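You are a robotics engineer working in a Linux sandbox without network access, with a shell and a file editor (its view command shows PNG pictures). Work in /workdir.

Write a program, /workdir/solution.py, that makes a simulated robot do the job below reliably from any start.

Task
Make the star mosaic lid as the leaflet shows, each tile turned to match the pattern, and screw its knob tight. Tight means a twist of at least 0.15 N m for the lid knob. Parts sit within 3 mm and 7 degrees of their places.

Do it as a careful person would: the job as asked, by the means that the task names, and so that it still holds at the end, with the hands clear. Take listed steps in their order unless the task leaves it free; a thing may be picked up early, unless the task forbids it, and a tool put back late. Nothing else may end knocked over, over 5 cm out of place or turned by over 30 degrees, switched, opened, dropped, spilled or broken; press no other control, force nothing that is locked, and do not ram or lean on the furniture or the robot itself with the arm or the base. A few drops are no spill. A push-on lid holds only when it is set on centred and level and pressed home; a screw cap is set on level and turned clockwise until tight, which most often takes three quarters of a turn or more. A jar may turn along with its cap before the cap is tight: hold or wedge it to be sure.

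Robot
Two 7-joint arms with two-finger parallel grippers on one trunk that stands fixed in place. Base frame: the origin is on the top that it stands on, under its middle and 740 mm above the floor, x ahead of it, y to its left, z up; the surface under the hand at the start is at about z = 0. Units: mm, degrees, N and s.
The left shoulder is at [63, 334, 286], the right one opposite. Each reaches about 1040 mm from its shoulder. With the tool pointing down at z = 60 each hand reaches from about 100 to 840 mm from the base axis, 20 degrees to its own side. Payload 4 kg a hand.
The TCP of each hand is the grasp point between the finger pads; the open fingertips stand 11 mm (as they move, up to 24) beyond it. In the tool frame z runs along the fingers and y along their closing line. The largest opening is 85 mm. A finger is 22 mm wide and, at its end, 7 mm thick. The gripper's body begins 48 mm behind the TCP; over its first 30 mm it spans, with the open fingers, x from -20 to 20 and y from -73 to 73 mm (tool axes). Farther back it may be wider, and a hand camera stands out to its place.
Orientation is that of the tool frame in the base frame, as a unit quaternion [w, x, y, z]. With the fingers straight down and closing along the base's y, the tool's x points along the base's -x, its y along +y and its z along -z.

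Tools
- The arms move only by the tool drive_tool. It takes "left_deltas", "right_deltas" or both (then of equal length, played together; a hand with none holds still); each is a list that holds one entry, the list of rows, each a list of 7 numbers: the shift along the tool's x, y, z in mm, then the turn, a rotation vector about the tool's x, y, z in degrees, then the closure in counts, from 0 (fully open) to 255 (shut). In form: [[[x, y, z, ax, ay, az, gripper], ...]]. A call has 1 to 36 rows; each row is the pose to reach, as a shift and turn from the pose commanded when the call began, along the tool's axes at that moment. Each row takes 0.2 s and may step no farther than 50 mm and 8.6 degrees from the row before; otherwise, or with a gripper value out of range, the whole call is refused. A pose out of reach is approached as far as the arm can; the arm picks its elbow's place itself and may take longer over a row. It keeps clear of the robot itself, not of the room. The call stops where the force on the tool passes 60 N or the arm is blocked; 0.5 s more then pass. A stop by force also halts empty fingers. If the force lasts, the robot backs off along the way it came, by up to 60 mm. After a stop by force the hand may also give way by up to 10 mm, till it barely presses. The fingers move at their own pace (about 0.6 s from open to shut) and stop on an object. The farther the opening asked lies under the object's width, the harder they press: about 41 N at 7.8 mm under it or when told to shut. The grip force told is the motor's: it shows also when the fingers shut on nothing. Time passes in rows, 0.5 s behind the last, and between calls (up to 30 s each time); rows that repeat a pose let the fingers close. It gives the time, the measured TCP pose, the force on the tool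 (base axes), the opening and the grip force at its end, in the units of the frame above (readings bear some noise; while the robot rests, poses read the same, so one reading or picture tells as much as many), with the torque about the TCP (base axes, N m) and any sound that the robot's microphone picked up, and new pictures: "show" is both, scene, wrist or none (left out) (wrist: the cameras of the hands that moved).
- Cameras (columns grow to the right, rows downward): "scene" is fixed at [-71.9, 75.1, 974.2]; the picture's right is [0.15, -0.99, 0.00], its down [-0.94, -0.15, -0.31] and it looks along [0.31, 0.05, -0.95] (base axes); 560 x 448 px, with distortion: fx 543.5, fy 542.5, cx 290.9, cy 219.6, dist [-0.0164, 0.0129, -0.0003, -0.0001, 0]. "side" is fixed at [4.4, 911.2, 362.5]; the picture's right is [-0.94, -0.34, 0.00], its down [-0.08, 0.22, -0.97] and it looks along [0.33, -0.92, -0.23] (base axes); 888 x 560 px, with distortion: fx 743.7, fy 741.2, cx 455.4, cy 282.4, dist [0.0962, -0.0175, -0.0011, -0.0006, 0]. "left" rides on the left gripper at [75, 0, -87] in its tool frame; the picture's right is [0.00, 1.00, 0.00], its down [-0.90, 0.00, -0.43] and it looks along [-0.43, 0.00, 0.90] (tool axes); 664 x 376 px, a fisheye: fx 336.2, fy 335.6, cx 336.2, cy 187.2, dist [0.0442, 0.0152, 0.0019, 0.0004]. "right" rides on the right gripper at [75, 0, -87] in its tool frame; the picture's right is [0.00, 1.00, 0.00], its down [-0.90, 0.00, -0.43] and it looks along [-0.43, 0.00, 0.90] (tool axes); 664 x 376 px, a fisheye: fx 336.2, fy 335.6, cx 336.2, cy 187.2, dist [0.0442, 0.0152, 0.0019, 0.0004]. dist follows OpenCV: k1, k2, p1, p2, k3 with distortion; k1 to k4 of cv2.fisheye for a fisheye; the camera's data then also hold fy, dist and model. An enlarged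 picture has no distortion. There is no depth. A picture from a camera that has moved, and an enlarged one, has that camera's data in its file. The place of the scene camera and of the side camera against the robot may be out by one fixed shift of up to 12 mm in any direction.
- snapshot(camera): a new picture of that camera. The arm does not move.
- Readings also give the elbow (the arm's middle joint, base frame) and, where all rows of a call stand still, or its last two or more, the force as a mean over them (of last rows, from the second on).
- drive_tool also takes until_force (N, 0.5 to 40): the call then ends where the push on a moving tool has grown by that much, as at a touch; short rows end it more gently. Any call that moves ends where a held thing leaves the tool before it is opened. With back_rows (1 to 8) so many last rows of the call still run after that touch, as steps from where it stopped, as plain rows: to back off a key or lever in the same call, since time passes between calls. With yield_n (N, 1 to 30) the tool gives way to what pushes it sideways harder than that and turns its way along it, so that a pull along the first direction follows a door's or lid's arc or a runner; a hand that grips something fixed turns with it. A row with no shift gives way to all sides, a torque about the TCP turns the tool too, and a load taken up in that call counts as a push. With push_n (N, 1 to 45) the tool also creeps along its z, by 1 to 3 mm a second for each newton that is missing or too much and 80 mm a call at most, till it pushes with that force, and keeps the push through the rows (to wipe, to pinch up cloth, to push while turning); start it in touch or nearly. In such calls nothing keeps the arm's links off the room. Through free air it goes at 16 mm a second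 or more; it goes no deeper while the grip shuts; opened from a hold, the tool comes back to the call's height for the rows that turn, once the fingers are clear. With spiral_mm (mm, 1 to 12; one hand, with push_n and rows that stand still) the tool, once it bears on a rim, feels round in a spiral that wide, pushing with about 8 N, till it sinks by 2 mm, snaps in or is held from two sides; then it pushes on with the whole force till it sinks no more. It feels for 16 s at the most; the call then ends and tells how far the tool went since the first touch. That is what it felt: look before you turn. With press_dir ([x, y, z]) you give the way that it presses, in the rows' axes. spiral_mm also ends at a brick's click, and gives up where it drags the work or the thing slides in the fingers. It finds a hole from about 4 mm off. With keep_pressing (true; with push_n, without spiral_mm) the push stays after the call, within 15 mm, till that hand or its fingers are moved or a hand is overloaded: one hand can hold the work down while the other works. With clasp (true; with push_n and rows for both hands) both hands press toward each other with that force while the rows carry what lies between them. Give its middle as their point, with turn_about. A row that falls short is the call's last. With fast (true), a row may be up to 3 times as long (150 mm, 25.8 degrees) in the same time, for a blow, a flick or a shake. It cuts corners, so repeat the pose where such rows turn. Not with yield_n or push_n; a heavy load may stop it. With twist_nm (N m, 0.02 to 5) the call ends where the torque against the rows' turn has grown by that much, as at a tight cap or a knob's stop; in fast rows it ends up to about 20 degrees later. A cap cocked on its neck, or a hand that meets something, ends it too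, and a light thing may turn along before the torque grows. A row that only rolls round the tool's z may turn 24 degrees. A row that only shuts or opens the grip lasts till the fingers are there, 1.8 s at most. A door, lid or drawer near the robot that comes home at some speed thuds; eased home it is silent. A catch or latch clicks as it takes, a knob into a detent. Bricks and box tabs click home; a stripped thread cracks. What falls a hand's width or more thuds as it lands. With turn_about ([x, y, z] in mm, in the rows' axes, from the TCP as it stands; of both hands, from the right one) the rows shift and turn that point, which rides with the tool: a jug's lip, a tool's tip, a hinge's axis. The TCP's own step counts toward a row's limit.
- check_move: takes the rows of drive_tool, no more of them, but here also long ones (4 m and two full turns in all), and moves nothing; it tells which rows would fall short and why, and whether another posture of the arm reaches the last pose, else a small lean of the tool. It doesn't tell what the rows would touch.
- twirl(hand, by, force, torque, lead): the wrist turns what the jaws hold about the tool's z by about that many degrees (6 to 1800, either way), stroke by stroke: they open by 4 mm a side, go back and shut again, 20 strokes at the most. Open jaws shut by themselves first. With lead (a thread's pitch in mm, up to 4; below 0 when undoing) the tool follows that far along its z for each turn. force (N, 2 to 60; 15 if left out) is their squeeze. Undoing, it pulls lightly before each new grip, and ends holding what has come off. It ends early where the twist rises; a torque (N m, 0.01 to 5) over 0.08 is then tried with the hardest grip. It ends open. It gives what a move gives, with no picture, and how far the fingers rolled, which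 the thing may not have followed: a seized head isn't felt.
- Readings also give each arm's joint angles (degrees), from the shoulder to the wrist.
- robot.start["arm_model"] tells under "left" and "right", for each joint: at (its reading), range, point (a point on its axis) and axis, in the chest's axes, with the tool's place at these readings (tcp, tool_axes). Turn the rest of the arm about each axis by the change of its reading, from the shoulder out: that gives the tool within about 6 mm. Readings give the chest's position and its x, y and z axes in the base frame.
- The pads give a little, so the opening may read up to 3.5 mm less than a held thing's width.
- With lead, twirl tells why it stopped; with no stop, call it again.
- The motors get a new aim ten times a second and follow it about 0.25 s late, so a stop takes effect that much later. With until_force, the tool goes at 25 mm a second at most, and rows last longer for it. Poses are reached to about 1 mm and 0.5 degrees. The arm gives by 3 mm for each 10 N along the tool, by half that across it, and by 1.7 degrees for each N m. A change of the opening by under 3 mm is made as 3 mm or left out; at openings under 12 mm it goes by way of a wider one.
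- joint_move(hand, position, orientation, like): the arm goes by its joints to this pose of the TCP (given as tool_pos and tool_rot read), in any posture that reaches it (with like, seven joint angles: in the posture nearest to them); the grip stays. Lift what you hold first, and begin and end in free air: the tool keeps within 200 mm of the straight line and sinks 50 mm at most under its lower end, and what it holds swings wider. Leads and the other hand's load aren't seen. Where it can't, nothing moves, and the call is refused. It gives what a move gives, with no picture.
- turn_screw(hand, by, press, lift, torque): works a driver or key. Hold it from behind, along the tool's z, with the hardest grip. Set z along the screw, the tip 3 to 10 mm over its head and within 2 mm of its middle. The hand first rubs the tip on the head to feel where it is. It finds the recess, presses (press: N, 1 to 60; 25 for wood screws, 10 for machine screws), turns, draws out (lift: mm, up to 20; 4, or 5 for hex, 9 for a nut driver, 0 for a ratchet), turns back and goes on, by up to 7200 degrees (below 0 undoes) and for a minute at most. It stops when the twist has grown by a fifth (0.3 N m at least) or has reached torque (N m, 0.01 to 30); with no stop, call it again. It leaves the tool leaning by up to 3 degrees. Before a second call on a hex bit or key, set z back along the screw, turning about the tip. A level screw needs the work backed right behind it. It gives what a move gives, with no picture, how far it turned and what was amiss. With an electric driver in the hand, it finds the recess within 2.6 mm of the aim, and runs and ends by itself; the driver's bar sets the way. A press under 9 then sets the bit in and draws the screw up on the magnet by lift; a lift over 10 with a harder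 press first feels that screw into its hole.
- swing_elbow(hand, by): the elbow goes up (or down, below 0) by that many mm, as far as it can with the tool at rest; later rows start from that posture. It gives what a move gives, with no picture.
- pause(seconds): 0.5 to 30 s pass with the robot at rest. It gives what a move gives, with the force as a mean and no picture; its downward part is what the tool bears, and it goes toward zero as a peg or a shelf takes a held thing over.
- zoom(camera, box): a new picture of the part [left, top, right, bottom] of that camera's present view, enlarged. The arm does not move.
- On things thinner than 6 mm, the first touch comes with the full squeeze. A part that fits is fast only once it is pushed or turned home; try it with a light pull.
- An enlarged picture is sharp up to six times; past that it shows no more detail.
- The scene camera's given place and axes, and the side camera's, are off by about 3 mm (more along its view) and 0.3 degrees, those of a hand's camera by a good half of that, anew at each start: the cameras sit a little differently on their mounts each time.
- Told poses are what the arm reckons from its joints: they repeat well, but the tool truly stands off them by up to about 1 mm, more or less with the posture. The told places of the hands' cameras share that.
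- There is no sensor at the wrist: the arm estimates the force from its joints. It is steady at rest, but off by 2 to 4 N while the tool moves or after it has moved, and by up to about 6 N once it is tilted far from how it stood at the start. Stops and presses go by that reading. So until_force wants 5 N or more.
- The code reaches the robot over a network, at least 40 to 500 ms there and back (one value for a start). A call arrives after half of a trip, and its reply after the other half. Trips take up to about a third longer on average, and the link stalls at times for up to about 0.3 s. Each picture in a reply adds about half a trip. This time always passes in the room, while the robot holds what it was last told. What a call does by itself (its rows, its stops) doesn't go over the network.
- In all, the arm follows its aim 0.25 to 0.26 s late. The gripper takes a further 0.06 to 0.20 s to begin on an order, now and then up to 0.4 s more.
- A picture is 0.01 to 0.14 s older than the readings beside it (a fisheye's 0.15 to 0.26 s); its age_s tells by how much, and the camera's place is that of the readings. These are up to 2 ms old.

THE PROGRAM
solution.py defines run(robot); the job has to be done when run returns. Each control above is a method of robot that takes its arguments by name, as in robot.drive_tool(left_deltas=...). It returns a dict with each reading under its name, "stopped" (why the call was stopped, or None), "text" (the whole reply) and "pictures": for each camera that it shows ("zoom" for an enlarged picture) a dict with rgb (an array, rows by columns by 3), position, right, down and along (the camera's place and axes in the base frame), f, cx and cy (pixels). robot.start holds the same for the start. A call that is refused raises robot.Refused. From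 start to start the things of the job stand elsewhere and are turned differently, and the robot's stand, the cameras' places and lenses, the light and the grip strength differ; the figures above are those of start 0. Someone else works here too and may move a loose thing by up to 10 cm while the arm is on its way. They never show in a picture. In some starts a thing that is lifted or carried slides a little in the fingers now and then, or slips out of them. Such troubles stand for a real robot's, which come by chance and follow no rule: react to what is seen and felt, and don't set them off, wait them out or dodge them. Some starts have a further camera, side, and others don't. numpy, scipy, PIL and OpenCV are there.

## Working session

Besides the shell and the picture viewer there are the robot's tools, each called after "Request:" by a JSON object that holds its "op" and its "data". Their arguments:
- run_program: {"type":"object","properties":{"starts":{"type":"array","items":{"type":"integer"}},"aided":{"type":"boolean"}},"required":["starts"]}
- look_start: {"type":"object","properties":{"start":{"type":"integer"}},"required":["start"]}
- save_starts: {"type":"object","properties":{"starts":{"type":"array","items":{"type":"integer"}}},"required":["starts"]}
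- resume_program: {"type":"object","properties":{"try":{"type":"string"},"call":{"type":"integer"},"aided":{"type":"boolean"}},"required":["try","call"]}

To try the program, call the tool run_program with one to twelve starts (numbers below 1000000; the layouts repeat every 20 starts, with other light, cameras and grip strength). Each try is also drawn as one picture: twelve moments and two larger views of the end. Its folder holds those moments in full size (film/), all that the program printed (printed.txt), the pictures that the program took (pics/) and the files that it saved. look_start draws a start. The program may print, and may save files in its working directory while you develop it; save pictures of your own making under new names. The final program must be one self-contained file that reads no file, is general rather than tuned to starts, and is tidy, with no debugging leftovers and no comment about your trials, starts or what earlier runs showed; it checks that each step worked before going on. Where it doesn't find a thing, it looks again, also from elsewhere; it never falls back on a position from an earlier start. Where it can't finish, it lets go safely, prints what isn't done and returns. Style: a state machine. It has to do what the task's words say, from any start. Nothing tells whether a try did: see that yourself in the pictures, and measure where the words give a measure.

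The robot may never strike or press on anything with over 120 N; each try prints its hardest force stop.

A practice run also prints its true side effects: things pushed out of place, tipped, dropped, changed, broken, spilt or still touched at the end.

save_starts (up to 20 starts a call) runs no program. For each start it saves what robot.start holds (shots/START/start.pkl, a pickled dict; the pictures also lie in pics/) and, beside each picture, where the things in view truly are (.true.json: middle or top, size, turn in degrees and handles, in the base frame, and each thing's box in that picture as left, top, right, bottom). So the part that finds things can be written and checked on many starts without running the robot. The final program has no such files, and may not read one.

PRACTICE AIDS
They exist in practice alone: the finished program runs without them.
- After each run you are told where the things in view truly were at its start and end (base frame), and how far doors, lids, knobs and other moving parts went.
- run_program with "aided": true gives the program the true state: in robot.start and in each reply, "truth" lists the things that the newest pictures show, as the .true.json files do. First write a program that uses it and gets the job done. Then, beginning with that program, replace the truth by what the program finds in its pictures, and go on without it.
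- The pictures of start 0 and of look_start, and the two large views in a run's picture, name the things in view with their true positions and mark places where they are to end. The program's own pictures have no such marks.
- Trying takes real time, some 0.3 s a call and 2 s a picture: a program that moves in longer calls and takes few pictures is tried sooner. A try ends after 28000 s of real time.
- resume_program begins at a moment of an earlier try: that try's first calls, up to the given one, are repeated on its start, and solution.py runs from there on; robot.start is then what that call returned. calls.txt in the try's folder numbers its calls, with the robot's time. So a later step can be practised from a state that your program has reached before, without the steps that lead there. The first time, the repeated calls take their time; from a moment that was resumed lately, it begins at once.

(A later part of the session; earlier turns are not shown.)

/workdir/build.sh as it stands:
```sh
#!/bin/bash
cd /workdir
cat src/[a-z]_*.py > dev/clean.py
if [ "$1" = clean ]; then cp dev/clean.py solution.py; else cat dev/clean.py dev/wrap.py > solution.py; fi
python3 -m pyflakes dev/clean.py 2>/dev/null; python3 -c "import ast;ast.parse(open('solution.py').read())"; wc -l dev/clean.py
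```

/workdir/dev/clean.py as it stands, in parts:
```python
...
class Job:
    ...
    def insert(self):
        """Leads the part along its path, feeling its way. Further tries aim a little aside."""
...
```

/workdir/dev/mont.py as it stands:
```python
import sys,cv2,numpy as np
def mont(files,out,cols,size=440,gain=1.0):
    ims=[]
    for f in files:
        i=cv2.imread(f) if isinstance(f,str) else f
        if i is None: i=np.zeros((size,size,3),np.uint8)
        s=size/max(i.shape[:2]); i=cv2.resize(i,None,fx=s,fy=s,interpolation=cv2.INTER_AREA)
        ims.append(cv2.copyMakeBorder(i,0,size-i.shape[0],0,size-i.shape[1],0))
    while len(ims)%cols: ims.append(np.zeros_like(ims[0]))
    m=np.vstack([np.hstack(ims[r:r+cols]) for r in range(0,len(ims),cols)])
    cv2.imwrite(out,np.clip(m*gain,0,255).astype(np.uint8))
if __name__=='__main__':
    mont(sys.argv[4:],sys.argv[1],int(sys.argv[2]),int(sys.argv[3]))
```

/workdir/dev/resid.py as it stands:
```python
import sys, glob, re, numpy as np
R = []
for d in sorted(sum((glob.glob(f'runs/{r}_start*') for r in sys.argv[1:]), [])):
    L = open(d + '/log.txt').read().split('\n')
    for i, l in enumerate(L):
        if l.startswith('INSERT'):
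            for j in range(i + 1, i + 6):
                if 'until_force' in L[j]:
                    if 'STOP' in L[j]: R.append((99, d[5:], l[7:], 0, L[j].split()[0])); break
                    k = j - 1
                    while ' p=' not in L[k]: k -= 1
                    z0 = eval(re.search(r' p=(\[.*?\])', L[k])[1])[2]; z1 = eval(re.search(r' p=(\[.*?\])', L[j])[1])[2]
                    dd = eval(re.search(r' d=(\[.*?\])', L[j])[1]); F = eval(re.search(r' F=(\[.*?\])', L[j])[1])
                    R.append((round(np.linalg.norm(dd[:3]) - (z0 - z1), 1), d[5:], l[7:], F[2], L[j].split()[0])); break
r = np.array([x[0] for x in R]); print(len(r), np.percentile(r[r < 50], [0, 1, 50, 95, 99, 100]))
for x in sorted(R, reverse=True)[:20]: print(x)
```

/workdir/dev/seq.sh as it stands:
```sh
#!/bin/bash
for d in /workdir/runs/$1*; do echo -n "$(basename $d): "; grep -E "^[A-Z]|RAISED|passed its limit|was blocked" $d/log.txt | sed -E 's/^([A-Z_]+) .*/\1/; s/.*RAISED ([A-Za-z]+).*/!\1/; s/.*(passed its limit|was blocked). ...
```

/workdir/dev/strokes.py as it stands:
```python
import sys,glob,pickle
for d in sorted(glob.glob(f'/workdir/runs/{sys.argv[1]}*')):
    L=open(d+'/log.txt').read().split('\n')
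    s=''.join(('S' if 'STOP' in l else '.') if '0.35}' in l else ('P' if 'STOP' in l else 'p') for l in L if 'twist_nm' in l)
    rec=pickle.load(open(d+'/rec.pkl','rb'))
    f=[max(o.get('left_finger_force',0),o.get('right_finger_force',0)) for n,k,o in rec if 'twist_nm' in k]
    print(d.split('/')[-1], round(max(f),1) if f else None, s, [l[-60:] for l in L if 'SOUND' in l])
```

```bash
cd /workdir && W=700 dev/seq.sh 051 | grep . | cut -c1-500; grep -c leant runs/051_*/log.txt | cut -d: -f2 | tr '\n' ' '; echo; grep -h SOUND runs/051_*/log.txt | sed 's/.*SOUND//' | sort | uniq -c; python3 dev/margins.py 051 | grep -E 'bar|blank|lid e'; python3 dev/strokes.py 051; python3 dev/resid.py 051 | head -4; for r in 050 051; do grep -h spiral_mm runs/${r}_*/log.txt | wc -l; done
```

```text
051_start600: ..............SEEK GRASP BRING INSERT SCREW TIGHTEN CHECK FINISH 
051_start601: ..............SEEK GRASP BRING INSERT SCREW TIGHTEN CHECK FINISH 
051_start602: ..............SEEK GRASP BRING INSERT SCREW TIGHTEN CHECK FINISH 
051_start603: ........SEEK GRASP BRING INSERT !Slipped RECOVER CHECK LOCATE RESCUE SET_DOWN LOCATE ......SEEK GRASP BRING INSERT SCREW TIGHTEN CHECK FINISH 
051_start604: ..SEEK ............SEEK GRASP BRING INSERT SCREW TIGHTEN CHECK FINISH 
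051_start605: ..............SEEK GRASP BRING INSERT SCREW TIGHTEN CHECK FINISH 
051_start606: ..............SEEK GRASP BRING INSERT SCREW TIGHTEN CHECK FINISH 
051_start607: .......... !slip LOCATE LOCATE ....SEEK GRASP BRING INSERT SCREW TIGHTEN CHECK FINISH 
051_start608: ..............SEEK GRASP BRING INSERT SCREW TIGHTEN CHECK FINISH 
051_start609: ..............SEEK GRASP BRING INSERT SCREW TIGHTEN CHECK FINISH 
051_start610: ..............SEEK GRASP BRING INSERT SCREW TIGHTEN CHECK FINISH 
051_start611: ..............SEEK GRASP BRING INSERT SCREW TIGHTEN CHECK FINISH 
0 0 0 0 0 0 0 0 0 0 0 0 
BRING e frame bar            n=12 mean 0.70 sd 0.032 low [0.65 0.67 0.68] 051_start603 high 0.77
CHECK c frame bar            n=12 mean 1.00 sd 0.001 low [0.99 1.   1.  ] 051_start600 high 1.00
CHECK e frame bar            n=12 mean 0.91 sd 0.019 low [0.88 0.89 0.89] 051_start602 high 0.94
SEEK c frame bar             n=12 mean 1.00 sd 0.000 low [1. 1. 1.] 051_start600 high 1.00
SEEK e frame bar             n=12 mean 0.85 sd 0.022 low [0.81 0.83 0.83] 051_start602 high 0.88
lid e                        n=12 mean 0.75 sd 0.024 low [0.7  0.72 0.73] 051_start603 high 0.79
scene blank                  n=12 mean 0.75 sd 0.034 low [0.68 0.7  0.72] 051_start600 high 0.80
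seek search frame bar        n=12 mean 0.81 sd 0.037 low [0.73 0.76 0.77] 051_start602 high 0.85
wide blank                   n=12 mean 0.87 sd 0.013 low [0.85 0.86 0.86] 051_start605 high 0.90
051_start600 40.3 SS.SSSSSSSSP []
051_start601 23.3 ..S....SSSS.SSS.S..SP []
051_start602 39.1 SSSSSSSSSSP []
051_start603 36.0 SSSSSSSSSSP []
051_start604 37.0 SSSSSSSSSSP []
051_start605 40.3 SSSSSSS.SSSP []
051_start606 38.1 SSSSSSSSSSP []
051_start607 38.3 SSSSSSS.SSSP []
051_start608 33.1 SSSSSSS.S.SSP []
051_start609 30.4 SSSS.SSS..S.SSP []
051_start610 27.2 S..SSS..SS.....SS....SSP []
051_start611 38.3 SSSS.SS..SSSSP []
181 [-1.4   -1.2   -0.1    0.605  0.821  1.2  ]
(99, '051_start603', 'far right corner tile', 0, '#300')
(np.float64(1.2), '051_start602', 'near left corner tile', 2.0, '#312')
(np.float64(0.9), '051_start602', 'right point tile', -0.7, '#209')
13
6
```

```bash
cd /workdir && ./build.sh clean && mkdir -p dev/src_v8 && cp src/*.py dev/src_v8/ && md5sum solution.py dev/clean.py && python3 -m pyflakes solution.py; grep -n -E 'print\(|#' solution.py | grep -v -- '-----' | cut -c1-170; tail -5 solution.py
```

```text
1641 dev/clean.py
70cff8167b1e063564bcca39e2875683  solution.py
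70cff8167b1e063564bcca39e2875683  dev/clean.py
144:MAT_LOW, MAT_HIGH = (-100, -302, -500), (190, 308, 500)     # the room over the mat, in the lid's frame
195:    symmetry = 360      # the turn after which it looks the same; 0 if round
196:    hangs = 0.0         # how far pegs stand out below its underside
197:    rest = 0.0          # its underside's height over the mat as it is laid out
198:    proof = 0.3         # the score from which a hunt for it counts as a find
243:        self.heads = np.array(rows + 4 * ends)      # the rows repeat themselves, so the ends count more
305:# log(red / green) and log(blue / green) of the colours MAT to GREY
681:        self.lid = None         # the lid's pose as this arm reckons it
683:        self.holds = None       # the width of what the fingers hold
684:        self.hold = None        # and its pose in the tool's frame
688:        self.cast = None        # the camera's colour cast, once it is measured
858:LEANS = np.arange(-30, 51, 5)       # the tool's tilts that keep it off the mat; above 0 the camera goes up
859:BAR_END = 49.0                      # where on a bar the fingers clear its peg
962:OFFER_X, OFFER_Y, OFFER_Z = 420.0, 185.0, 170.0     # where the right hand offers a bar; the left mirrors it
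974:    yaws: tuple         # the tool's yaws that leave room for the fingers
975:    depth: float        # how far the fingertips reach down the part
976:    path: list          # its offsets from its place on the way in; at the last it is let go
977:    floor: float = 0.0  # the height of what lies under the fingertips there
981:        self.gap = np.r_[np.minimum(self.path[-1][:2], 0), 0]   # what is left for later parts to push home
983:        self.lies = self.rest                                   # where the placed part was last seen
1056:        self.part = None    # the pose of the loose part that is taken next
1057:        self.spot = None    # where a lost part is looked for
1076:                print(f"Backing off: {trouble}")
1079:                print(f"Giving up: {reason}")
1637:            print("Not done:", ", ".join(slot.name for slot in self.todo))
            print("Not done:", ", ".join(slot.name for slot in self.todo))


def run(robot):
    Job(robot).run()
python3.13: No module named pyflakes
```

Request:
{"op": "run_program", "data": {"starts": [712,713,714,715,716,717,718,719,720,721,722,723]}}

```text
start 712: the program ran to its end; ended at 1459 s after 746 calls; force stops 0; side effects: none; picture: runs/052_start712/film.png
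truly, at the start (base frame, mm): frame bar middle [267.0, 280.0, 44.0], turned -90.0 degrees; frame bar middle [325.0, 280.0, 44.0], turned -90.0 degrees; frame bar middle [383.0, 280.0, 44.0], turned -90.0 degrees; frame bar middle [441.0, 280.0, 44.0], turned -90.0 degrees; centre tile middle [332.0, -118.0, 34.0], turned -90.0 degrees; point tile middle [262.0, -50.0, 34.0], turned 0.0 degrees; point tile middle [262.0, -186.0, 34.0], turned -90.0 degrees; point tile middle [332.0, -186.0, 34.0], turned -180.0 degrees; point tile middle [402.0, -118.0, 34.0], turned -90.0 degrees; corner tile middle [262.0, -118.0, 34.0], turned 90.0 degrees; corner tile middle [332.0, -50.0, 34.0], turned 0.0 degrees; corner tile middle [402.0, -50.0, 34.0], turned -90.0 degrees; corner tile middle [402.0, -186.0, 34.0], turned 0.0 degrees; wooden collar middle [457.0, 110.0, 32.0], turned -90.0 degrees; lid knob middle [457.0, 40.0, 36.0], turned -90.0 degrees; lid blank middle [322.0, 75.0, 50.0], turned -90.0 degrees
truly, at the end (base frame, mm): frame bar middle [269.0, 68.0, 47.0], turned -89.0 degrees; frame bar middle [374.0, 83.0, 47.0], turned -89.0 degrees; frame bar middle [329.0, 23.0, 47.0], turned 1.0 degrees; frame bar middle [314.0, 128.0, 47.0], turned 1.0 degrees; centre tile middle [322.0, 75.0, 46.0], turned -90.0 degrees; point tile middle [321.0, 106.0, 46.0], turned 0.0 degrees; point tile middle [291.0, 75.0, 46.0], turned 91.0 degrees; point tile middle [352.0, 75.0, 46.0], turned -90.0 degrees; point tile middle [322.0, 45.0, 46.0], turned -179.0 degrees; corner tile middle [352.0, 45.0, 46.0], turned -90.0 degrees; corner tile middle [351.0, 106.0, 46.0], turned 0.0 degrees; corner tile middle [292.0, 45.0, 46.0], turned -179.0 degrees; corner tile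 middle [291.0, 105.0, 46.0], turned 90.0 degrees; wooden collar middle [322.0, 75.0, 58.0], turned -90.0 degrees; lid knob middle [322.0, 75.0, 72.0], turned -108.0 degrees; white tray middle [227.0, -735.0, 15.0], turned -90.0 degrees

start 713: the program ran to its end; ended at 1077 s after 565 calls; force stops 0; side effects: none; picture: runs/052_start713/film.png
truly, at the start (base frame, mm): frame bar middle [217.0, 230.0, 44.0], turned -90.0 degrees; frame bar middle [275.0, 230.0, 44.0], turned -90.0 degrees; frame bar middle [333.0, 230.0, 44.0], turned -90.0 degrees; frame bar middle [391.0, 230.0, 44.0], turned -90.0 degrees; centre tile middle [282.0, -168.0, 34.0], turned -90.0 degrees; point tile middle [212.0, -100.0, 34.0], turned 0.0 degrees; point tile middle [212.0, -236.0, 34.0], turned -90.0 degrees; point tile middle [282.0, -236.0, 34.0], turned -180.0 degrees; point tile middle [352.0, -168.0, 34.0], turned -90.0 degrees; corner tile middle [212.0, -168.0, 34.0], turned 90.0 degrees; corner tile middle [282.0, -100.0, 34.0], turned 0.0 degrees; corner tile middle [352.0, -100.0, 34.0], turned -90.0 degrees; corner tile middle [352.0, -236.0, 34.0], turned 0.0 degrees; wooden collar middle [407.0, 60.0, 32.0], turned -90.0 degrees; lid knob middle [407.0, -10.0, 36.0], turned -90.0 degrees; mosaic lid leaflet middle [584.0, 93.0, 133.0], turned -91.0 degrees
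truly, at the end (base frame, mm): frame bar middle [219.0, 18.0, 47.0], turned -90.0 degrees; frame bar middle [264.0, 78.0, 47.0], turned -180.0 degrees; frame bar middle [279.0, -28.0, 47.0], turned -180.0 degrees; frame bar middle [324.0, 32.0, 47.0], turned -90.0 degrees; centre tile middle [271.0, 25.0, 46.0], turned -90.0 degrees; point tile middle [241.0, 25.0, 46.0], turned 90.0 degrees; point tile middle [271.0, -5.0, 46.0], turned -180.0 degrees; point tile middle [271.0, 56.0, 46.0], turned 0.0 degrees; point tile middle [301.0, 26.0, 46.0], turned -90.0 degrees; corner tile middle [241.0, -5.0, 46.0], turned -180.0 degrees; corner tile middle [301.0, 56.0, 46.0], turned 0.0 degrees; corner tile middle [301.0, -4.0, 46.0], turned -90.0 degrees; corner tile middle [241.0, 55.0, 46.0], turned 90.0 degrees; wooden collar middle [271.0, 25.0, 58.0], turned -91.0 degrees; lid knob middle [272.0, 25.0, 72.0], turned -108.0 degrees; white tray middle [177.0, -785.0, 15.0], turned -90.0 degrees

start 714: the program ran to its end; ended at 1211 s after 542 calls; force stops 0; side effects: none; picture: runs/052_start714/film.png
truly, at the start (base frame, mm): frame bar middle [217.0, 230.0, 44.0], turned -90.0 degrees; frame bar middle [275.0, 230.0, 44.0], turned -90.0 degrees; frame bar middle [333.0, 230.0, 44.0], turned -90.0 degrees; frame bar middle [391.0, 230.0, 44.0], turned -90.0 degrees; centre tile middle [282.0, -168.0, 34.0], turned -90.0 degrees; point tile middle [212.0, -100.0, 34.0], turned 0.0 degrees; point tile middle [212.0, -236.0, 34.0], turned -90.0 degrees; point tile middle [282.0, -236.0, 34.0], turned -180.0 degrees; point tile middle [352.0, -168.0, 34.0], turned -90.0 degrees; corner tile middle [212.0, -168.0, 34.0], turned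 90.0 degrees; corner tile middle [282.0, -100.0, 34.0], turned 0.0 degrees; corner tile middle [352.0, -100.0, 34.0], turned -90.0 degrees; corner tile middle [352.0, -236.0, 34.0], turned 0.0 degrees; wooden collar middle [407.0, 60.0, 32.0], turned -90.0 degrees; lid knob middle [407.0, -10.0, 36.0], turned -90.0 degrees; mosaic lid leaflet middle [587.0, 49.0, 133.0], turned -92.0 degrees
truly, at the end (base frame, mm): frame bar middle [220.0, 17.0, 47.0], turned 91.0 degrees; frame bar middle [265.0, 78.0, 47.0], turned -179.0 degrees; frame bar middle [280.0, -27.0, 47.0], turned 1.0 degrees; frame bar middle [325.0, 33.0, 47.0], turned -89.0 degrees; centre tile middle [273.0, 26.0, 46.0], turned -90.0 degrees; point tile middle [273.0, -5.0, 46.0], turned -179.0 degrees; point tile middle [242.0, 25.0, 46.0], turned 91.0 degrees; point tile middle [272.0, 56.0, 46.0], turned 1.0 degrees; point tile middle [303.0, 26.0, 46.0], turned -89.0 degrees; corner tile middle [303.0, -4.0, 46.0], turned -89.0 degrees; corner tile middle [302.0, 56.0, 46.0], turned 1.0 degrees; corner tile middle [242.0, 55.0, 46.0], turned 91.0 degrees; corner tile middle [243.0, -5.0, 46.0], turned -179.0 degrees; wooden collar middle [273.0, 26.0, 58.0], turned -91.0 degrees; lid knob middle [272.0, 25.0, 72.0], turned -104.0 degrees; white tray middle [177.0, -785.0, 15.0], turned -90.0 degrees

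start 715: the program ran to its end; ended at 1961 s after 892 calls; force stops 0; side effects: none; picture: runs/052_start715/film.png
truly, at the start (base frame, mm): frame bar middle [217.0, 280.0, 44.0], turned -90.0 degrees; frame bar middle [275.0, 280.0, 44.0], turned -90.0 degrees; frame bar middle [333.0, 280.0, 44.0], turned -90.0 degrees; frame bar middle [391.0, 280.0, 44.0], turned -90.0 degrees; centre tile middle [282.0, -118.0, 34.0], turned -90.0 degrees; point tile middle [212.0, -50.0, 34.0], turned 0.0 degrees; point tile middle [212.0, -186.0, 34.0], turned -90.0 degrees; point tile middle [282.0, -186.0, 34.0], turned -180.0 degrees; point tile middle [352.0, -118.0, 34.0], turned -90.0 degrees; corner tile middle [212.0, -118.0, 34.0], turned 90.0 degrees; corner tile middle [282.0, -50.0, 34.0], turned 0.0 degrees; corner tile middle [352.0, -50.0, 34.0], turned -90.0 degrees; corner tile middle [352.0, -186.0, 34.0], turned 0.0 degrees; wooden collar middle [407.0, 110.0, 32.0], turned -90.0 degrees; lid knob middle [407.0, 40.0, 36.0], turned -90.0 degrees; mosaic lid leaflet middle [597.0, 117.0, 133.0], turned -90.0 degrees
truly, at the end (base frame, mm): frame bar middle [220.0, 68.0, 47.0], turned -90.0 degrees; frame bar middle [266.0, 128.0, 47.0], turned 180.0 degrees; frame bar middle [325.0, 83.0, 47.0], turned -90.0 degrees; frame bar middle [280.0, 23.0, 47.0], turned 0.0 degrees; centre tile middle [272.0, 75.0, 46.0], turned -90.0 degrees; point tile middle [272.0, 106.0, 46.0], turned 0.0 degrees; point tile middle [242.0, 75.0, 46.0], turned 90.0 degrees; point tile middle [273.0, 45.0, 46.0], turned 180.0 degrees; point tile middle [303.0, 75.0, 46.0], turned -90.0 degrees; corner tile middle [243.0, 45.0, 46.0],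 turned -180.0 degrees; corner tile middle [302.0, 105.0, 46.0], turned 0.0 degrees; corner tile middle [303.0, 45.0, 46.0], turned -90.0 degrees; corner tile middle [242.0, 106.0, 46.0], turned 90.0 degrees; wooden collar middle [372.0, 125.0, 32.0], turned -125.0 degrees; lid knob middle [407.0, 40.0, 36.0], turned -90.0 degrees; white tray middle [177.0, -735.0, 15.0], turned -90.0 degrees
Giving up: setting down failed for the collar
Not done: collar, knob

start 716: the program ran to its end; ended at 1154 s after 573 calls; force stops 0; side effects: none; picture: runs/052_start716/film.png
truly, at the start (base frame, mm): frame bar middle [267.0, 180.0, 44.0], turned -90.0 degrees; frame bar middle [325.0, 180.0, 44.0], turned -90.0 degrees; frame bar middle [383.0, 180.0, 44.0], turned -90.0 degrees; frame bar middle [441.0, 180.0, 44.0], turned -90.0 degrees; centre tile middle [332.0, -218.0, 34.0], turned -90.0 degrees; point tile middle [262.0, -150.0, 34.0], turned 0.0 degrees; point tile middle [262.0, -286.0, 34.0], turned -90.0 degrees; point tile middle [332.0, -286.0, 34.0], turned -180.0 degrees; point tile middle [402.0, -218.0, 34.0], turned -90.0 degrees; corner tile middle [262.0, -218.0, 34.0], turned 90.0 degrees; corner tile middle [332.0, -150.0, 34.0], turned 0.0 degrees; corner tile middle [402.0, -150.0, 34.0], turned -90.0 degrees; corner tile middle [402.0, -286.0, 34.0], turned 0.0 degrees; wooden collar middle [457.0, 10.0, 32.0], turned -90.0 degrees; lid knob middle [457.0, -60.0, 36.0], turned -90.0 degrees; mosaic lid leaflet middle [630.0, -44.0, 133.0], turned -90.0 degrees
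truly, at the end (base frame, mm): frame bar middle [269.0, -32.0, 47.0], turned -89.0 degrees; frame bar middle [375.0, -17.0, 47.0], turned -89.0 degrees; frame bar middle [314.0, 28.0, 47.0], turned -180.0 degrees; frame bar middle [330.0, -77.0, 47.0], turned 0.0 degrees; centre tile middle [322.0, -25.0, 46.0], turned -89.0 degrees; point tile middle [323.0, -55.0, 46.0], turned -180.0 degrees; point tile middle [291.0, -25.0, 46.0], turned 91.0 degrees; point tile middle [353.0, -25.0, 46.0], turned -89.0 degrees; point tile middle [322.0, 6.0, 46.0], turned 0.0 degrees; corner tile middle [293.0, -55.0, 46.0], turned -179.0 degrees; corner tile middle [352.0, 6.0, 46.0], turned 0.0 degrees; corner tile middle [353.0, -55.0, 46.0], turned -89.0 degrees; corner tile middle [292.0, 6.0, 46.0], turned 90.0 degrees; wooden collar middle [322.0, -25.0, 58.0], turned -91.0 degrees; lid knob middle [322.0, -25.0, 72.0], turned -103.0 degrees

start 717: the program ran to its end; ended at 1164 s after 597 calls; force stops 0; side effects: none; picture: runs/052_start717/film.png
truly, at the start (base frame, mm): frame bar middle [217.0, 230.0, 44.0], turned -90.0 degrees; frame bar middle [275.0, 230.0, 44.0], turned -90.0 degrees; frame bar middle [333.0, 230.0, 44.0], turned -90.0 degrees; frame bar middle [391.0, 230.0, 44.0], turned -90.0 degrees; centre tile middle [282.0, -168.0, 34.0], turned -90.0 degrees; point tile middle [212.0, -100.0, 34.0], turned 0.0 degrees; point tile middle [212.0, -236.0, 34.0], turned -90.0 degrees; point tile middle [282.0, -236.0, 34.0], turned 180.0 degrees; point tile middle [352.0, -168.0, 34.0], turned -90.0 degrees; corner tile middle [212.0, -168.0, 34.0], turned 90.0 degrees; corner tile middle [282.0, -100.0, 34.0],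 turned 0.0 degrees; corner tile middle [352.0, -100.0, 34.0], turned -90.0 degrees; corner tile middle [352.0, -236.0, 34.0], turned 0.0 degrees; wooden collar middle [407.0, 60.0, 32.0], turned -90.0 degrees; lid knob middle [407.0, -10.0, 36.0], turned -90.0 degrees; mosaic lid leaflet middle [587.0, 25.0, 133.0], turned -90.0 degrees
truly, at the end (base frame, mm): frame bar middle [219.0, 18.0, 47.0], turned 90.0 degrees; frame bar middle [279.0, -28.0, 47.0], turned -180.0 degrees; frame bar middle [265.0, 78.0, 47.0], turned 0.0 degrees; frame bar middle [325.0, 33.0, 47.0], turned -90.0 degrees; centre tile middle [272.0, 26.0, 46.0], turned -90.0 degrees; point tile middle [272.0, -5.0, 46.0], turned 180.0 degrees; point tile middle [241.0, 26.0, 46.0], turned 90.0 degrees; point tile middle [272.0, 56.0, 46.0], turned 0.0 degrees; point tile middle [302.0, 25.0, 46.0], turned -90.0 degrees; corner tile middle [242.0, -5.0, 46.0], turned 180.0 degrees; corner tile middle [302.0, -5.0, 46.0], turned -90.0 degrees; corner tile middle [302.0, 56.0, 46.0], turned 0.0 degrees; corner tile middle [242.0, 56.0, 46.0], turned 90.0 degrees; wooden collar middle [272.0, 25.0, 58.0], turned -90.0 degrees; lid knob middle [272.0, 25.0, 72.0], turned -101.0 degrees; white tray middle [177.0, -785.0, 15.0], turned -90.0 degrees

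start 718: the program ran to its end; ended at 1008 s after 526 calls; force stops 0; side effects: none; picture: runs/052_start718/film.png
truly, at the start (base frame, mm): frame bar middle [267.0, 180.0, 44.0], turned -90.0 degrees; frame bar middle [325.0, 180.0, 44.0], turned -90.0 degrees; frame bar middle [383.0, 180.0, 44.0], turned -90.0 degrees; frame bar middle [441.0, 180.0, 44.0], turned -90.0 degrees; centre tile middle [332.0, -218.0, 34.0], turned -90.0 degrees; point tile middle [262.0, -150.0, 34.0], turned 0.0 degrees; point tile middle [262.0, -286.0, 34.0], turned -90.0 degrees; point tile middle [332.0, -286.0, 34.0], turned -180.0 degrees; point tile middle [402.0, -218.0, 34.0], turned -90.0 degrees; corner tile middle [262.0, -218.0, 34.0], turned 90.0 degrees; corner tile middle [332.0, -150.0, 34.0], turned 0.0 degrees; corner tile middle [402.0, -150.0, 34.0], turned -90.0 degrees; corner tile middle [402.0, -286.0, 34.0], turned 0.0 degrees; wooden collar middle [457.0, 10.0, 32.0], turned -90.0 degrees; lid knob middle [457.0, -60.0, 36.0], turned -90.0 degrees; mosaic lid leaflet middle [640.0, -62.0, 133.0], turned -91.0 degrees
truly, at the end (base frame, mm): frame bar middle [270.0, -33.0, 47.0], turned -89.0 degrees; frame bar middle [314.0, 28.0, 47.0], turned 1.0 degrees; frame bar middle [375.0, -17.0, 47.0], turned -89.0 degrees; frame bar middle [330.0, -78.0, 47.0], turned 1.0 degrees; centre tile middle [322.0, -25.0, 46.0], turned -90.0 degrees; point tile middle [292.0, -25.0, 46.0], turned 90.0 degrees; point tile middle [323.0, -55.0, 46.0], turned -180.0 degrees; point tile middle [322.0, 6.0, 46.0], turned 0.0 degrees; point tile middle [353.0, -25.0, 46.0], turned -90.0 degrees; corner tile middle [292.0, 5.0, 46.0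], turned 90.0 degrees; corner tile middle [353.0, 6.0, 46.0], turned 0.0 degrees; corner tile middle [293.0, -55.0, 46.0], turned -180.0 degrees; corner tile middle [353.0, -55.0, 46.0], turned -90.0 degrees; wooden collar middle [322.0, -25.0, 58.0], turned -90.0 degrees; lid knob middle [322.0, -25.0, 72.0], turned -104.0 degrees

start 719: the program ran to its end; ended at 1133 s after 525 calls; force stops 0; side effects: none; picture: runs/052_start719/film.png
truly, at the start (base frame, mm): frame bar middle [217.0, 230.0, 44.0], turned -90.0 degrees; frame bar middle [275.0, 230.0, 44.0], turned -90.0 degrees; frame bar middle [333.0, 230.0, 44.0], turned -90.0 degrees; frame bar middle [391.0, 230.0, 44.0], turned -90.0 degrees; centre tile middle [282.0, -168.0, 34.0], turned -90.0 degrees; point tile middle [212.0, -100.0, 34.0], turned 0.0 degrees; point tile middle [212.0, -236.0, 34.0], turned -90.0 degrees; point tile middle [282.0, -236.0, 34.0], turned -180.0 degrees; point tile middle [352.0, -168.0, 34.0], turned -90.0 degrees; corner tile middle [212.0, -168.0, 34.0], turned 90.0 degrees; corner tile middle [282.0, -100.0, 34.0], turned 0.0 degrees; corner tile middle [352.0, -100.0, 34.0], turned -90.0 degrees; corner tile middle [352.0, -236.0, 34.0], turned 0.0 degrees; wooden collar middle [407.0, 60.0, 32.0], turned -90.0 degrees; lid knob middle [407.0, -10.0, 36.0], turned -90.0 degrees; mosaic lid leaflet middle [594.0, 39.0, 133.0], turned -92.0 degrees
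truly, at the end (base frame, mm): frame bar middle [220.0, 18.0, 47.0], turned -90.0 degrees; frame bar middle [280.0, -27.0, 47.0], turned 1.0 degrees; frame bar middle [265.0, 78.0, 47.0], turned -179.0 degrees; frame bar middle [325.0, 33.0, 47.0], turned -89.0 degrees; centre tile middle [272.0, 25.0, 46.0], turned -90.0 degrees; point tile middle [242.0, 25.0, 46.0], turned 90.0 degrees; point tile middle [273.0, -5.0, 46.0], turned -180.0 degrees; point tile middle [272.0, 55.0, 46.0], turned 1.0 degrees; point tile middle [302.0, 26.0, 46.0], turned -89.0 degrees; corner tile middle [242.0, -6.0, 46.0], turned -180.0 degrees; corner tile middle [302.0, 56.0, 46.0], turned 1.0 degrees; corner tile middle [303.0, -4.0, 46.0], turned -89.0 degrees; corner tile middle [242.0, 55.0, 46.0], turned 91.0 degrees; wooden collar middle [273.0, 25.0, 58.0], turned -90.0 degrees; lid knob middle [272.0, 25.0, 72.0], turned -107.0 degrees; white tray middle [177.0, -785.0, 15.0], turned -90.0 degrees

start 720: the program ran to its end; ended at 1189 s after 554 calls; force stops 0; side effects: none; picture: runs/052_start720/film.png
truly, at the start (base frame, mm): frame bar middle [217.0, 330.0, 44.0], turned -90.0 degrees; frame bar middle [275.0, 330.0, 44.0], turned -90.0 degrees; frame bar middle [333.0, 330.0, 44.0], turned -90.0 degrees; frame bar middle [391.0, 330.0, 44.0], turned -90.0 degrees; centre tile middle [282.0, -68.0, 34.0], turned -90.0 degrees; point tile middle [212.0, 0.0, 34.0], turned 0.0 degrees; point tile middle [212.0, -136.0, 34.0], turned -90.0 degrees; point tile middle [282.0, -136.0, 34.0], turned 180.0 degrees; point tile middle [352.0, -68.0, 34.0], turned -90.0 degrees; corner tile middle [212.0, -68.0, 34.0], turned 90.0 degrees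; corner tile middle [282.0, 0.0, 34.0], turned 0.0 degrees; corner tile middle [352.0, 0.0, 34.0], turned -90.0 degrees; corner tile middle [352.0, -136.0, 34.0], turned 0.0 degrees; wooden collar middle [407.0, 160.0, 32.0], turned -90.0 degrees; lid knob middle [407.0, 90.0, 36.0], turned -90.0 degrees; mosaic lid leaflet middle [583.0, 215.0, 133.0], turned -89.0 degrees
truly, at the end (base frame, mm): frame bar middle [219.0, 118.0, 47.0], turned -90.0 degrees; frame bar middle [265.0, 178.0, 47.0], turned 0.0 degrees; frame bar middle [324.0, 132.0, 47.0], turned -90.0 degrees; frame bar middle [279.0, 72.0, 47.0], turned 0.0 degrees; centre tile middle [272.0, 125.0, 46.0], turned -90.0 degrees; point tile middle [302.0, 125.0, 46.0], turned -90.0 degrees; point tile middle [242.0, 125.0, 46.0], turned 90.0 degrees; point tile middle [272.0, 95.0, 46.0], turned -180.0 degrees; point tile middle [272.0, 155.0, 46.0], turned 0.0 degrees; corner tile middle [242.0, 155.0, 46.0], turned 90.0 degrees; corner tile middle [302.0, 155.0, 46.0], turned 1.0 degrees; corner tile middle [242.0, 95.0, 46.0], turned -180.0 degrees; corner tile middle [302.0, 95.0, 46.0], turned -90.0 degrees; wooden collar middle [272.0, 124.0, 58.0], turned -90.0 degrees; lid knob middle [272.0, 125.0, 72.0], turned -103.0 degrees; white tray middle [177.0, -685.0, 15.0], turned -90.0 degrees

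start 721: the program ran to its end; ended at 1085 s after 540 calls; force stops 0; side effects: none; picture: runs/052_start721/film.png
truly, at the start (base frame, mm): frame bar middle [217.0, 230.0, 44.0], turned -90.0 degrees; frame bar middle [275.0, 230.0, 44.0], turned -90.0 degrees; frame bar middle [333.0, 230.0, 44.0], turned -90.0 degrees; frame bar middle [391.0, 230.0, 44.0], turned -90.0 degrees; centre tile middle [282.0, -168.0, 34.0], turned -90.0 degrees; point tile middle [212.0, -100.0, 34.0], turned 0.0 degrees; point tile middle [212.0, -236.0, 34.0], turned -90.0 degrees; point tile middle [282.0, -236.0, 34.0], turned 180.0 degrees; point tile middle [352.0, -168.0, 34.0], turned -90.0 degrees; corner tile middle [212.0, -168.0, 34.0], turned 90.0 degrees; corner tile middle [282.0, -100.0, 34.0], turned 0.0 degrees; corner tile middle [352.0, -100.0, 34.0], turned -90.0 degrees; corner tile middle [352.0, -236.0, 34.0], turned 0.0 degrees; wooden collar middle [407.0, 60.0, 32.0], turned -90.0 degrees; lid knob middle [407.0, -10.0, 36.0], turned -90.0 degrees; mosaic lid leaflet middle [593.0, 66.0, 133.0], turned -92.0 degrees
truly, at the end (base frame, mm): frame bar middle [220.0, 17.0, 47.0], turned -89.0 degrees; frame bar middle [325.0, 33.0, 47.0], turned -90.0 degrees; frame bar middle [280.0, -27.0, 47.0], turned -179.0 degrees; frame bar middle [265.0, 78.0, 47.0], turned 1.0 degrees; centre tile middle [272.0, 26.0, 46.0], turned -90.0 degrees; point tile middle [272.0, 56.0, 46.0], turned 0.0 degrees; point tile middle [242.0, 25.0, 46.0], turned 91.0 degrees; point tile middle [273.0, -4.0, 46.0], turned -179.0 degrees; point tile middle [303.0, 26.0, 46.0], turned -89.0 degrees; corner tile middle [241.0, 55.0, 46.0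], turned 91.0 degrees; corner tile middle [302.0, 56.0, 46.0], turned 1.0 degrees; corner tile middle [243.0, -5.0, 46.0], turned -179.0 degrees; corner tile middle [303.0, -4.0, 46.0], turned -89.0 degrees; wooden collar middle [272.0, 26.0, 58.0], turned -90.0 degrees; lid knob middle [272.0, 25.0, 72.0], turned -106.0 degrees; white tray middle [177.0, -785.0, 15.0], turned -90.0 degrees

start 722: the program ran to its end; ended at 1277 s after 562 calls; force stops 0; side effects: none; picture: runs/052_start722/film.png
truly, at the start (base frame, mm): frame bar middle [217.0, 180.0, 44.0], turned -90.0 degrees; frame bar middle [275.0, 180.0, 44.0], turned -90.0 degrees; frame bar middle [333.0, 180.0, 44.0], turned -90.0 degrees; frame bar middle [391.0, 180.0, 44.0], turned -90.0 degrees; centre tile middle [282.0, -218.0, 34.0], turned -90.0 degrees; point tile middle [212.0, -150.0, 34.0], turned 0.0 degrees; point tile middle [212.0, -286.0, 34.0], turned -90.0 degrees; point tile middle [282.0, -286.0, 34.0], turned -180.0 degrees; point tile middle [352.0, -218.0, 34.0], turned -90.0 degrees; corner tile middle [212.0, -218.0, 34.0], turned 90.0 degrees; corner tile middle [282.0, -150.0, 34.0], turned 0.0 degrees; corner tile middle [352.0, -150.0, 34.0], turned -90.0 degrees; corner tile middle [352.0, -286.0, 34.0], turned 0.0 degrees; wooden collar middle [407.0, 10.0, 32.0], turned -90.0 degrees; lid knob middle [407.0, -60.0, 36.0], turned -90.0 degrees; mosaic lid leaflet middle [594.0, -11.0, 133.0], turned -88.0 degrees
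truly, at the end (base frame, mm): frame bar middle [220.0, -33.0, 47.0], turned -89.0 degrees; frame bar middle [280.0, -77.0, 47.0], turned 1.0 degrees; frame bar middle [265.0, 28.0, 47.0], turned 1.0 degrees; frame bar middle [325.0, -17.0, 47.0], turned -89.0 degrees; centre tile middle [272.0, -25.0, 46.0], turned -90.0 degrees; point tile middle [272.0, -55.0, 46.0], turned -179.0 degrees; point tile middle [303.0, -24.0, 46.0], turned -89.0 degrees; point tile middle [272.0, 6.0, 46.0], turned 1.0 degrees; point tile middle [242.0, -25.0, 46.0], turned 90.0 degrees; corner tile middle [242.0, -55.0, 46.0], turned -179.0 degrees; corner tile middle [303.0, 6.0, 46.0], turned 1.0 degrees; corner tile middle [303.0, -54.0, 46.0], turned -89.0 degrees; corner tile middle [242.0, 5.0, 46.0], turned 91.0 degrees; wooden collar middle [272.0, -24.0, 58.0], turned -90.0 degrees; lid knob middle [272.0, -25.0, 72.0], turned -109.0 degrees

start 723: the program ran to its end; ended at 1097 s after 537 calls; force stops 0; side effects: none; picture: runs/052_start723/film.png
truly, at the start (base frame, mm): frame bar middle [217.0, 230.0, 44.0], turned -90.0 degrees; frame bar middle [275.0, 230.0, 44.0], turned -90.0 degrees; frame bar middle [333.0, 230.0, 44.0], turned -90.0 degrees; frame bar middle [391.0, 230.0, 44.0], turned -90.0 degrees; centre tile middle [282.0, -168.0, 34.0], turned -90.0 degrees; point tile middle [212.0, -100.0, 34.0], turned 0.0 degrees; point tile middle [212.0, -236.0, 34.0], turned -90.0 degrees; point tile middle [282.0, -236.0, 34.0], turned 180.0 degrees; point tile middle [352.0, -168.0, 34.0], turned -90.0 degrees; corner tile middle [212.0, -168.0, 34.0], turned 90.0 degrees; corner tile middle [282.0, -100.0, 34.0], turned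 0.0 degrees; corner tile middle [352.0, -100.0, 34.0], turned -90.0 degrees; corner tile middle [352.0, -236.0, 34.0], turned 0.0 degrees; wooden collar middle [407.0, 60.0, 32.0], turned -90.0 degrees; lid knob middle [407.0, -10.0, 36.0], turned -90.0 degrees; lid blank middle [272.0, 25.0, 50.0], turned -90.0 degrees
truly, at the end (base frame, mm): frame bar middle [219.0, 18.0, 47.0], turned -90.0 degrees; frame bar middle [264.0, 78.0, 47.0], turned 0.0 degrees; frame bar middle [279.0, -27.0, 47.0], turned -179.0 degrees; frame bar middle [324.0, 33.0, 47.0], turned -89.0 degrees; centre tile middle [272.0, 25.0, 46.0], turned -90.0 degrees; point tile middle [272.0, -5.0, 46.0], turned -180.0 degrees; point tile middle [242.0, 25.0, 46.0], turned 90.0 degrees; point tile middle [302.0, 26.0, 46.0], turned -90.0 degrees; point tile middle [272.0, 56.0, 46.0], turned 0.0 degrees; corner tile middle [242.0, 55.0, 46.0], turned 90.0 degrees; corner tile middle [302.0, 56.0, 46.0], turned 0.0 degrees; corner tile middle [303.0, -5.0, 46.0], turned -89.0 degrees; corner tile middle [242.0, -6.0, 46.0], turned -180.0 degrees; wooden collar middle [272.0, 25.0, 58.0], turned -91.0 degrees; lid knob middle [272.0, 25.0, 72.0], turned -104.0 degrees; white tray middle [177.0, -785.0, 15.0], turned -90.0 degrees
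```

```bash
cd /workdir; ls runs/052_start715/pics/*.png | sed 's/.*\///; s/.png//' | tr '\n' ' '; echo; sed -n '455,560p' runs/052_start715/calls.txt | cut -c1-60 | paste - - - 
```

```text
000_left 000_right 000_scene 000_side 006_scene 010_right 015_zoom 022_zoom 029_zoom 045_zoom 052_zoom 058_zoom 071_left 075_left 080_right 083_right 087_right 090_right 097_zoom 106_zoom 117_zoom 125_zoom 134_zoom 148_zoom 155_zoom 169_right 172_right 175_right 179_right 183_left 187_left 194_zoom 201_zoom 218_zoom 224_zoom 234_zoom 243_zoom 250_zoom 259_zoom 273_zoom 280_zoom 287_zoom 301_zoom 309_zoom 317_zoom 332_zoom 339_zoom 346_zoom 355_zoom 362_zoom 377_left 382_left 387_left 393_left 398_left 403_left 408_left 414_left 426_zoom 434_zoom 441_zoom 455_zoom 462_zoom 471_zoom 481_zoom 489_zoom 498_zoom 510_zoom 517_zoom 524_zoom 539_zoom 546_zoom 552_left 555_left 559_right 562_right 565_right 568_right 573_zoom 578_right 582_right 585_right 588_right 592_left 595_left 600_zoom 605_left 609_left 613_right 616_right 619_right 622_right 627_left 633_left 638_left 643_left 662_left 667_left 672_left 677_left 698_left 703_left 708_left 713_left 736_left 741_left 746_left 751_left 773_left 778_left 783_left 789_left 810_left 815_left 821_left 826_left 847_left 852_left 858_left 863_left 885_left 890_left 895_left 901_left 924_left 929_left 934_left 940_left 
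455 921.1 s drive_tool	456 922.3 s drive_tool	457 923.6 s pause
458 923.9 s zoom	459 927.1 s drive_tool	460 936.6 s joint_move
461 943.1 s joint_move	462 944.2 s drive_tool	463 945.8 s drive_tool
464 947.2 s pause	465 947.5 s zoom	466 949.2 s drive_tool
467 952.6 s drive_tool	468 954.2 s drive_tool	469 955.8 s drive_tool
470 958.4 s drive_tool	471 959.8 s pause	472 960.1 s zoom
473 965.5 s drive_tool	474 966.6 s drive_tool	475 967.8 s drive_tool
476 969.0 s drive_tool	477 970.1 s drive_tool	478 972.1 s drive_tool
479 975.3 s drive_tool	480 978.2 s drive_tool	481 979.6 s drive_tool
482 981.0 s drive_tool	483 982.8 s drive_tool	484 983.9 s drive_tool
485 985.3 s pause	486 985.6 s zoom	487 988.6 s drive_tool
488 994.5 s joint_move	489 1002.9 s joint_move	490 1004.5 s drive_tool
491 1006.1 s drive_tool	492 1007.4 s pause	493 1007.7 s zoom
494 1009.2 s drive_tool	495 1019.7 s joint_move	496 1021.3 s drive_tool
497 1022.6 s pause	498 1023.1 s snapshot	499 1026.2 s joint_move
500 1027.6 s pause	501 1027.8 s snapshot	502 1031.8 s joint_move
503 1036.8 s joint_move	504 1038.2 s pause	505 1038.5 s snapshot
506 1040.7 s joint_move	507 1042.1 s pause	508 1042.3 s snapshot
509 1045.3 s joint_move	510 1046.7 s pause	511 1047.0 s snapshot
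512 1049.0 s joint_move	513 1050.4 s pause	514 1050.7 s snapshot
515 1057.0 s joint_move	516 1058.3 s drive_tool	517 1059.9 s drive_tool
518 1061.3 s pause	519 1061.6 s zoom	520 1063.0 s drive_tool
521 1069.0 s joint_move	522 1070.6 s drive_tool	523 1071.9 s pause
524 1072.2 s snapshot	525 1074.1 s joint_move	526 1075.5 s pause
527 1075.7 s snapshot	528 1078.7 s joint_move	529 1080.1 s pause
530 1080.4 s snapshot	531 1082.5 s joint_move	532 1083.9 s pause
533 1084.2 s snapshot	534 1089.5 s joint_move	535 1093.2 s joint_move
536 1094.6 s pause	537 1094.9 s snapshot	538 1097.9 s joint_move
539 1099.3 s pause	540 1099.6 s snapshot	541 1110.2 s joint_move
542 1111.6 s drive_tool	543 1113.4 s drive_tool	544 1114.8 s pause
545 1115.2 s zoom	546 1116.7 s drive_tool	547 1127.1 s joint_move
548 1128.8 s drive_tool	549 1130.2 s pause	550 1130.4 s snapshot
551 1133.6 s joint_move	552 1135.0 s pause	553 1135.3 s snapshot
554 1139.2 s joint_move	555 1144.2 s joint_move	556 1145.6 s pause
557 1146.0 s snapshot	558 1148.2 s joint_move	559 1149.6 s pause
560 1149.9 s snapshot		
```

View /workdir/runs/052_start715/film.png

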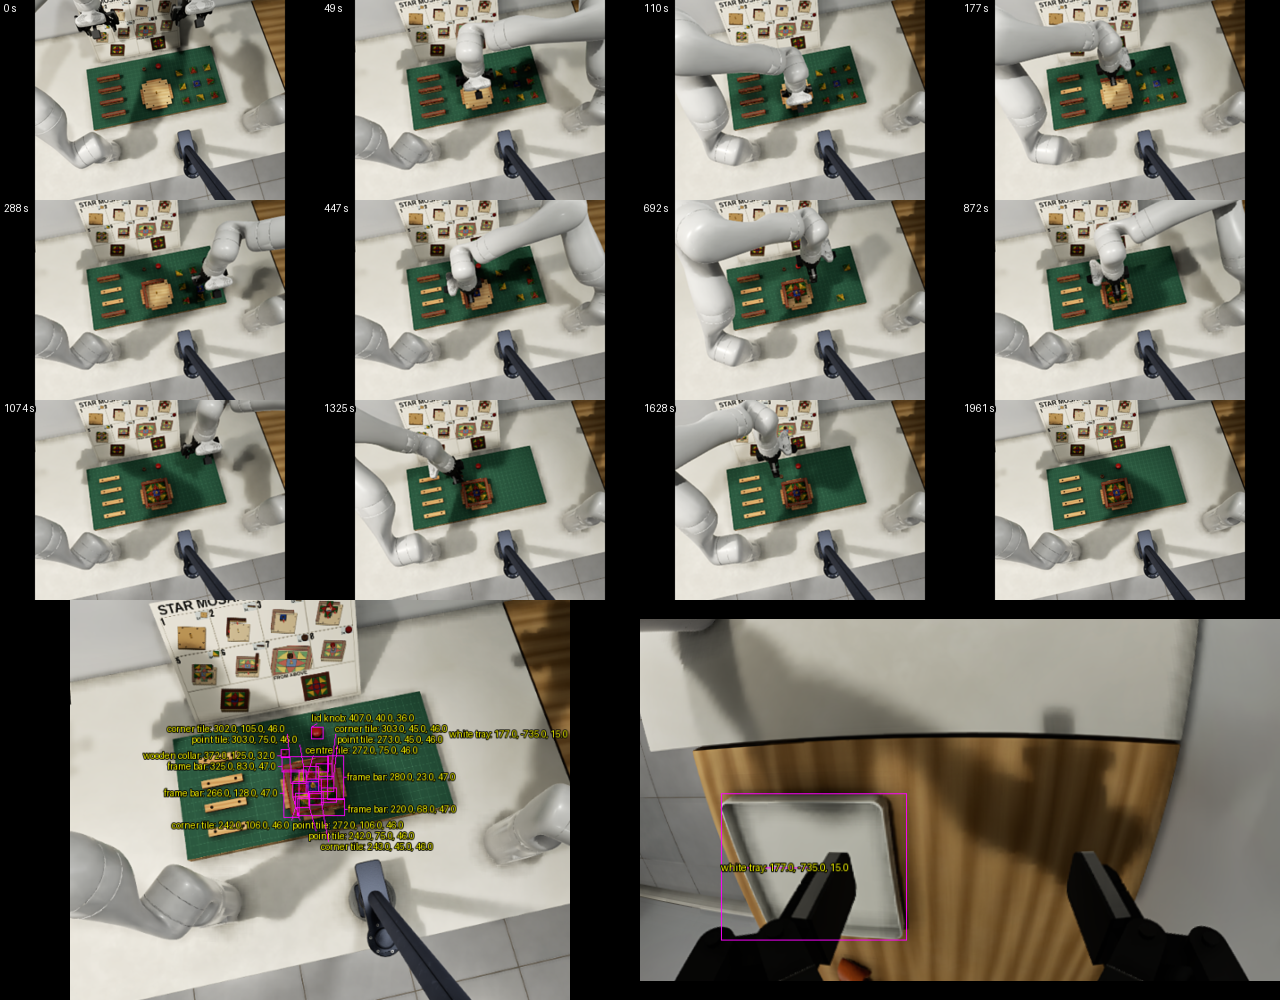

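```bash
cd /workdir && python3 - <<'E'
import sys, cv2, numpy as np
sys.path.insert(0, 'dev')
from mont import mont
ims = []
for n in ('546_zoom', '573_zoom', '600_zoom', '555_left', '565_right', '627_left'):
    im = cv2.imread(f'runs/052_start715/pics/{n}.png'); cv2.putText(im, n, (5, 28), 0, 1, (255, 255, 255), 2); ims.append(im)
mont(ims[:3], 'pics/m.png', 3, 480)
mont(ims[3:], 'pics/m2.png', 2, 664)
E
cat runs/052_start715/pics/546_zoom.json
```

```text
{"position": [407.9, 238.0, 201.2], "right": [0.0028, -1.0, 0.0061], "down": [-0.9023, 0.0, 0.4312], "along": [-0.4312, -0.0067, -0.9023], "f": 575.8, "cx": 334.5, "cy": 360.0, "age_s": 0.207}
```

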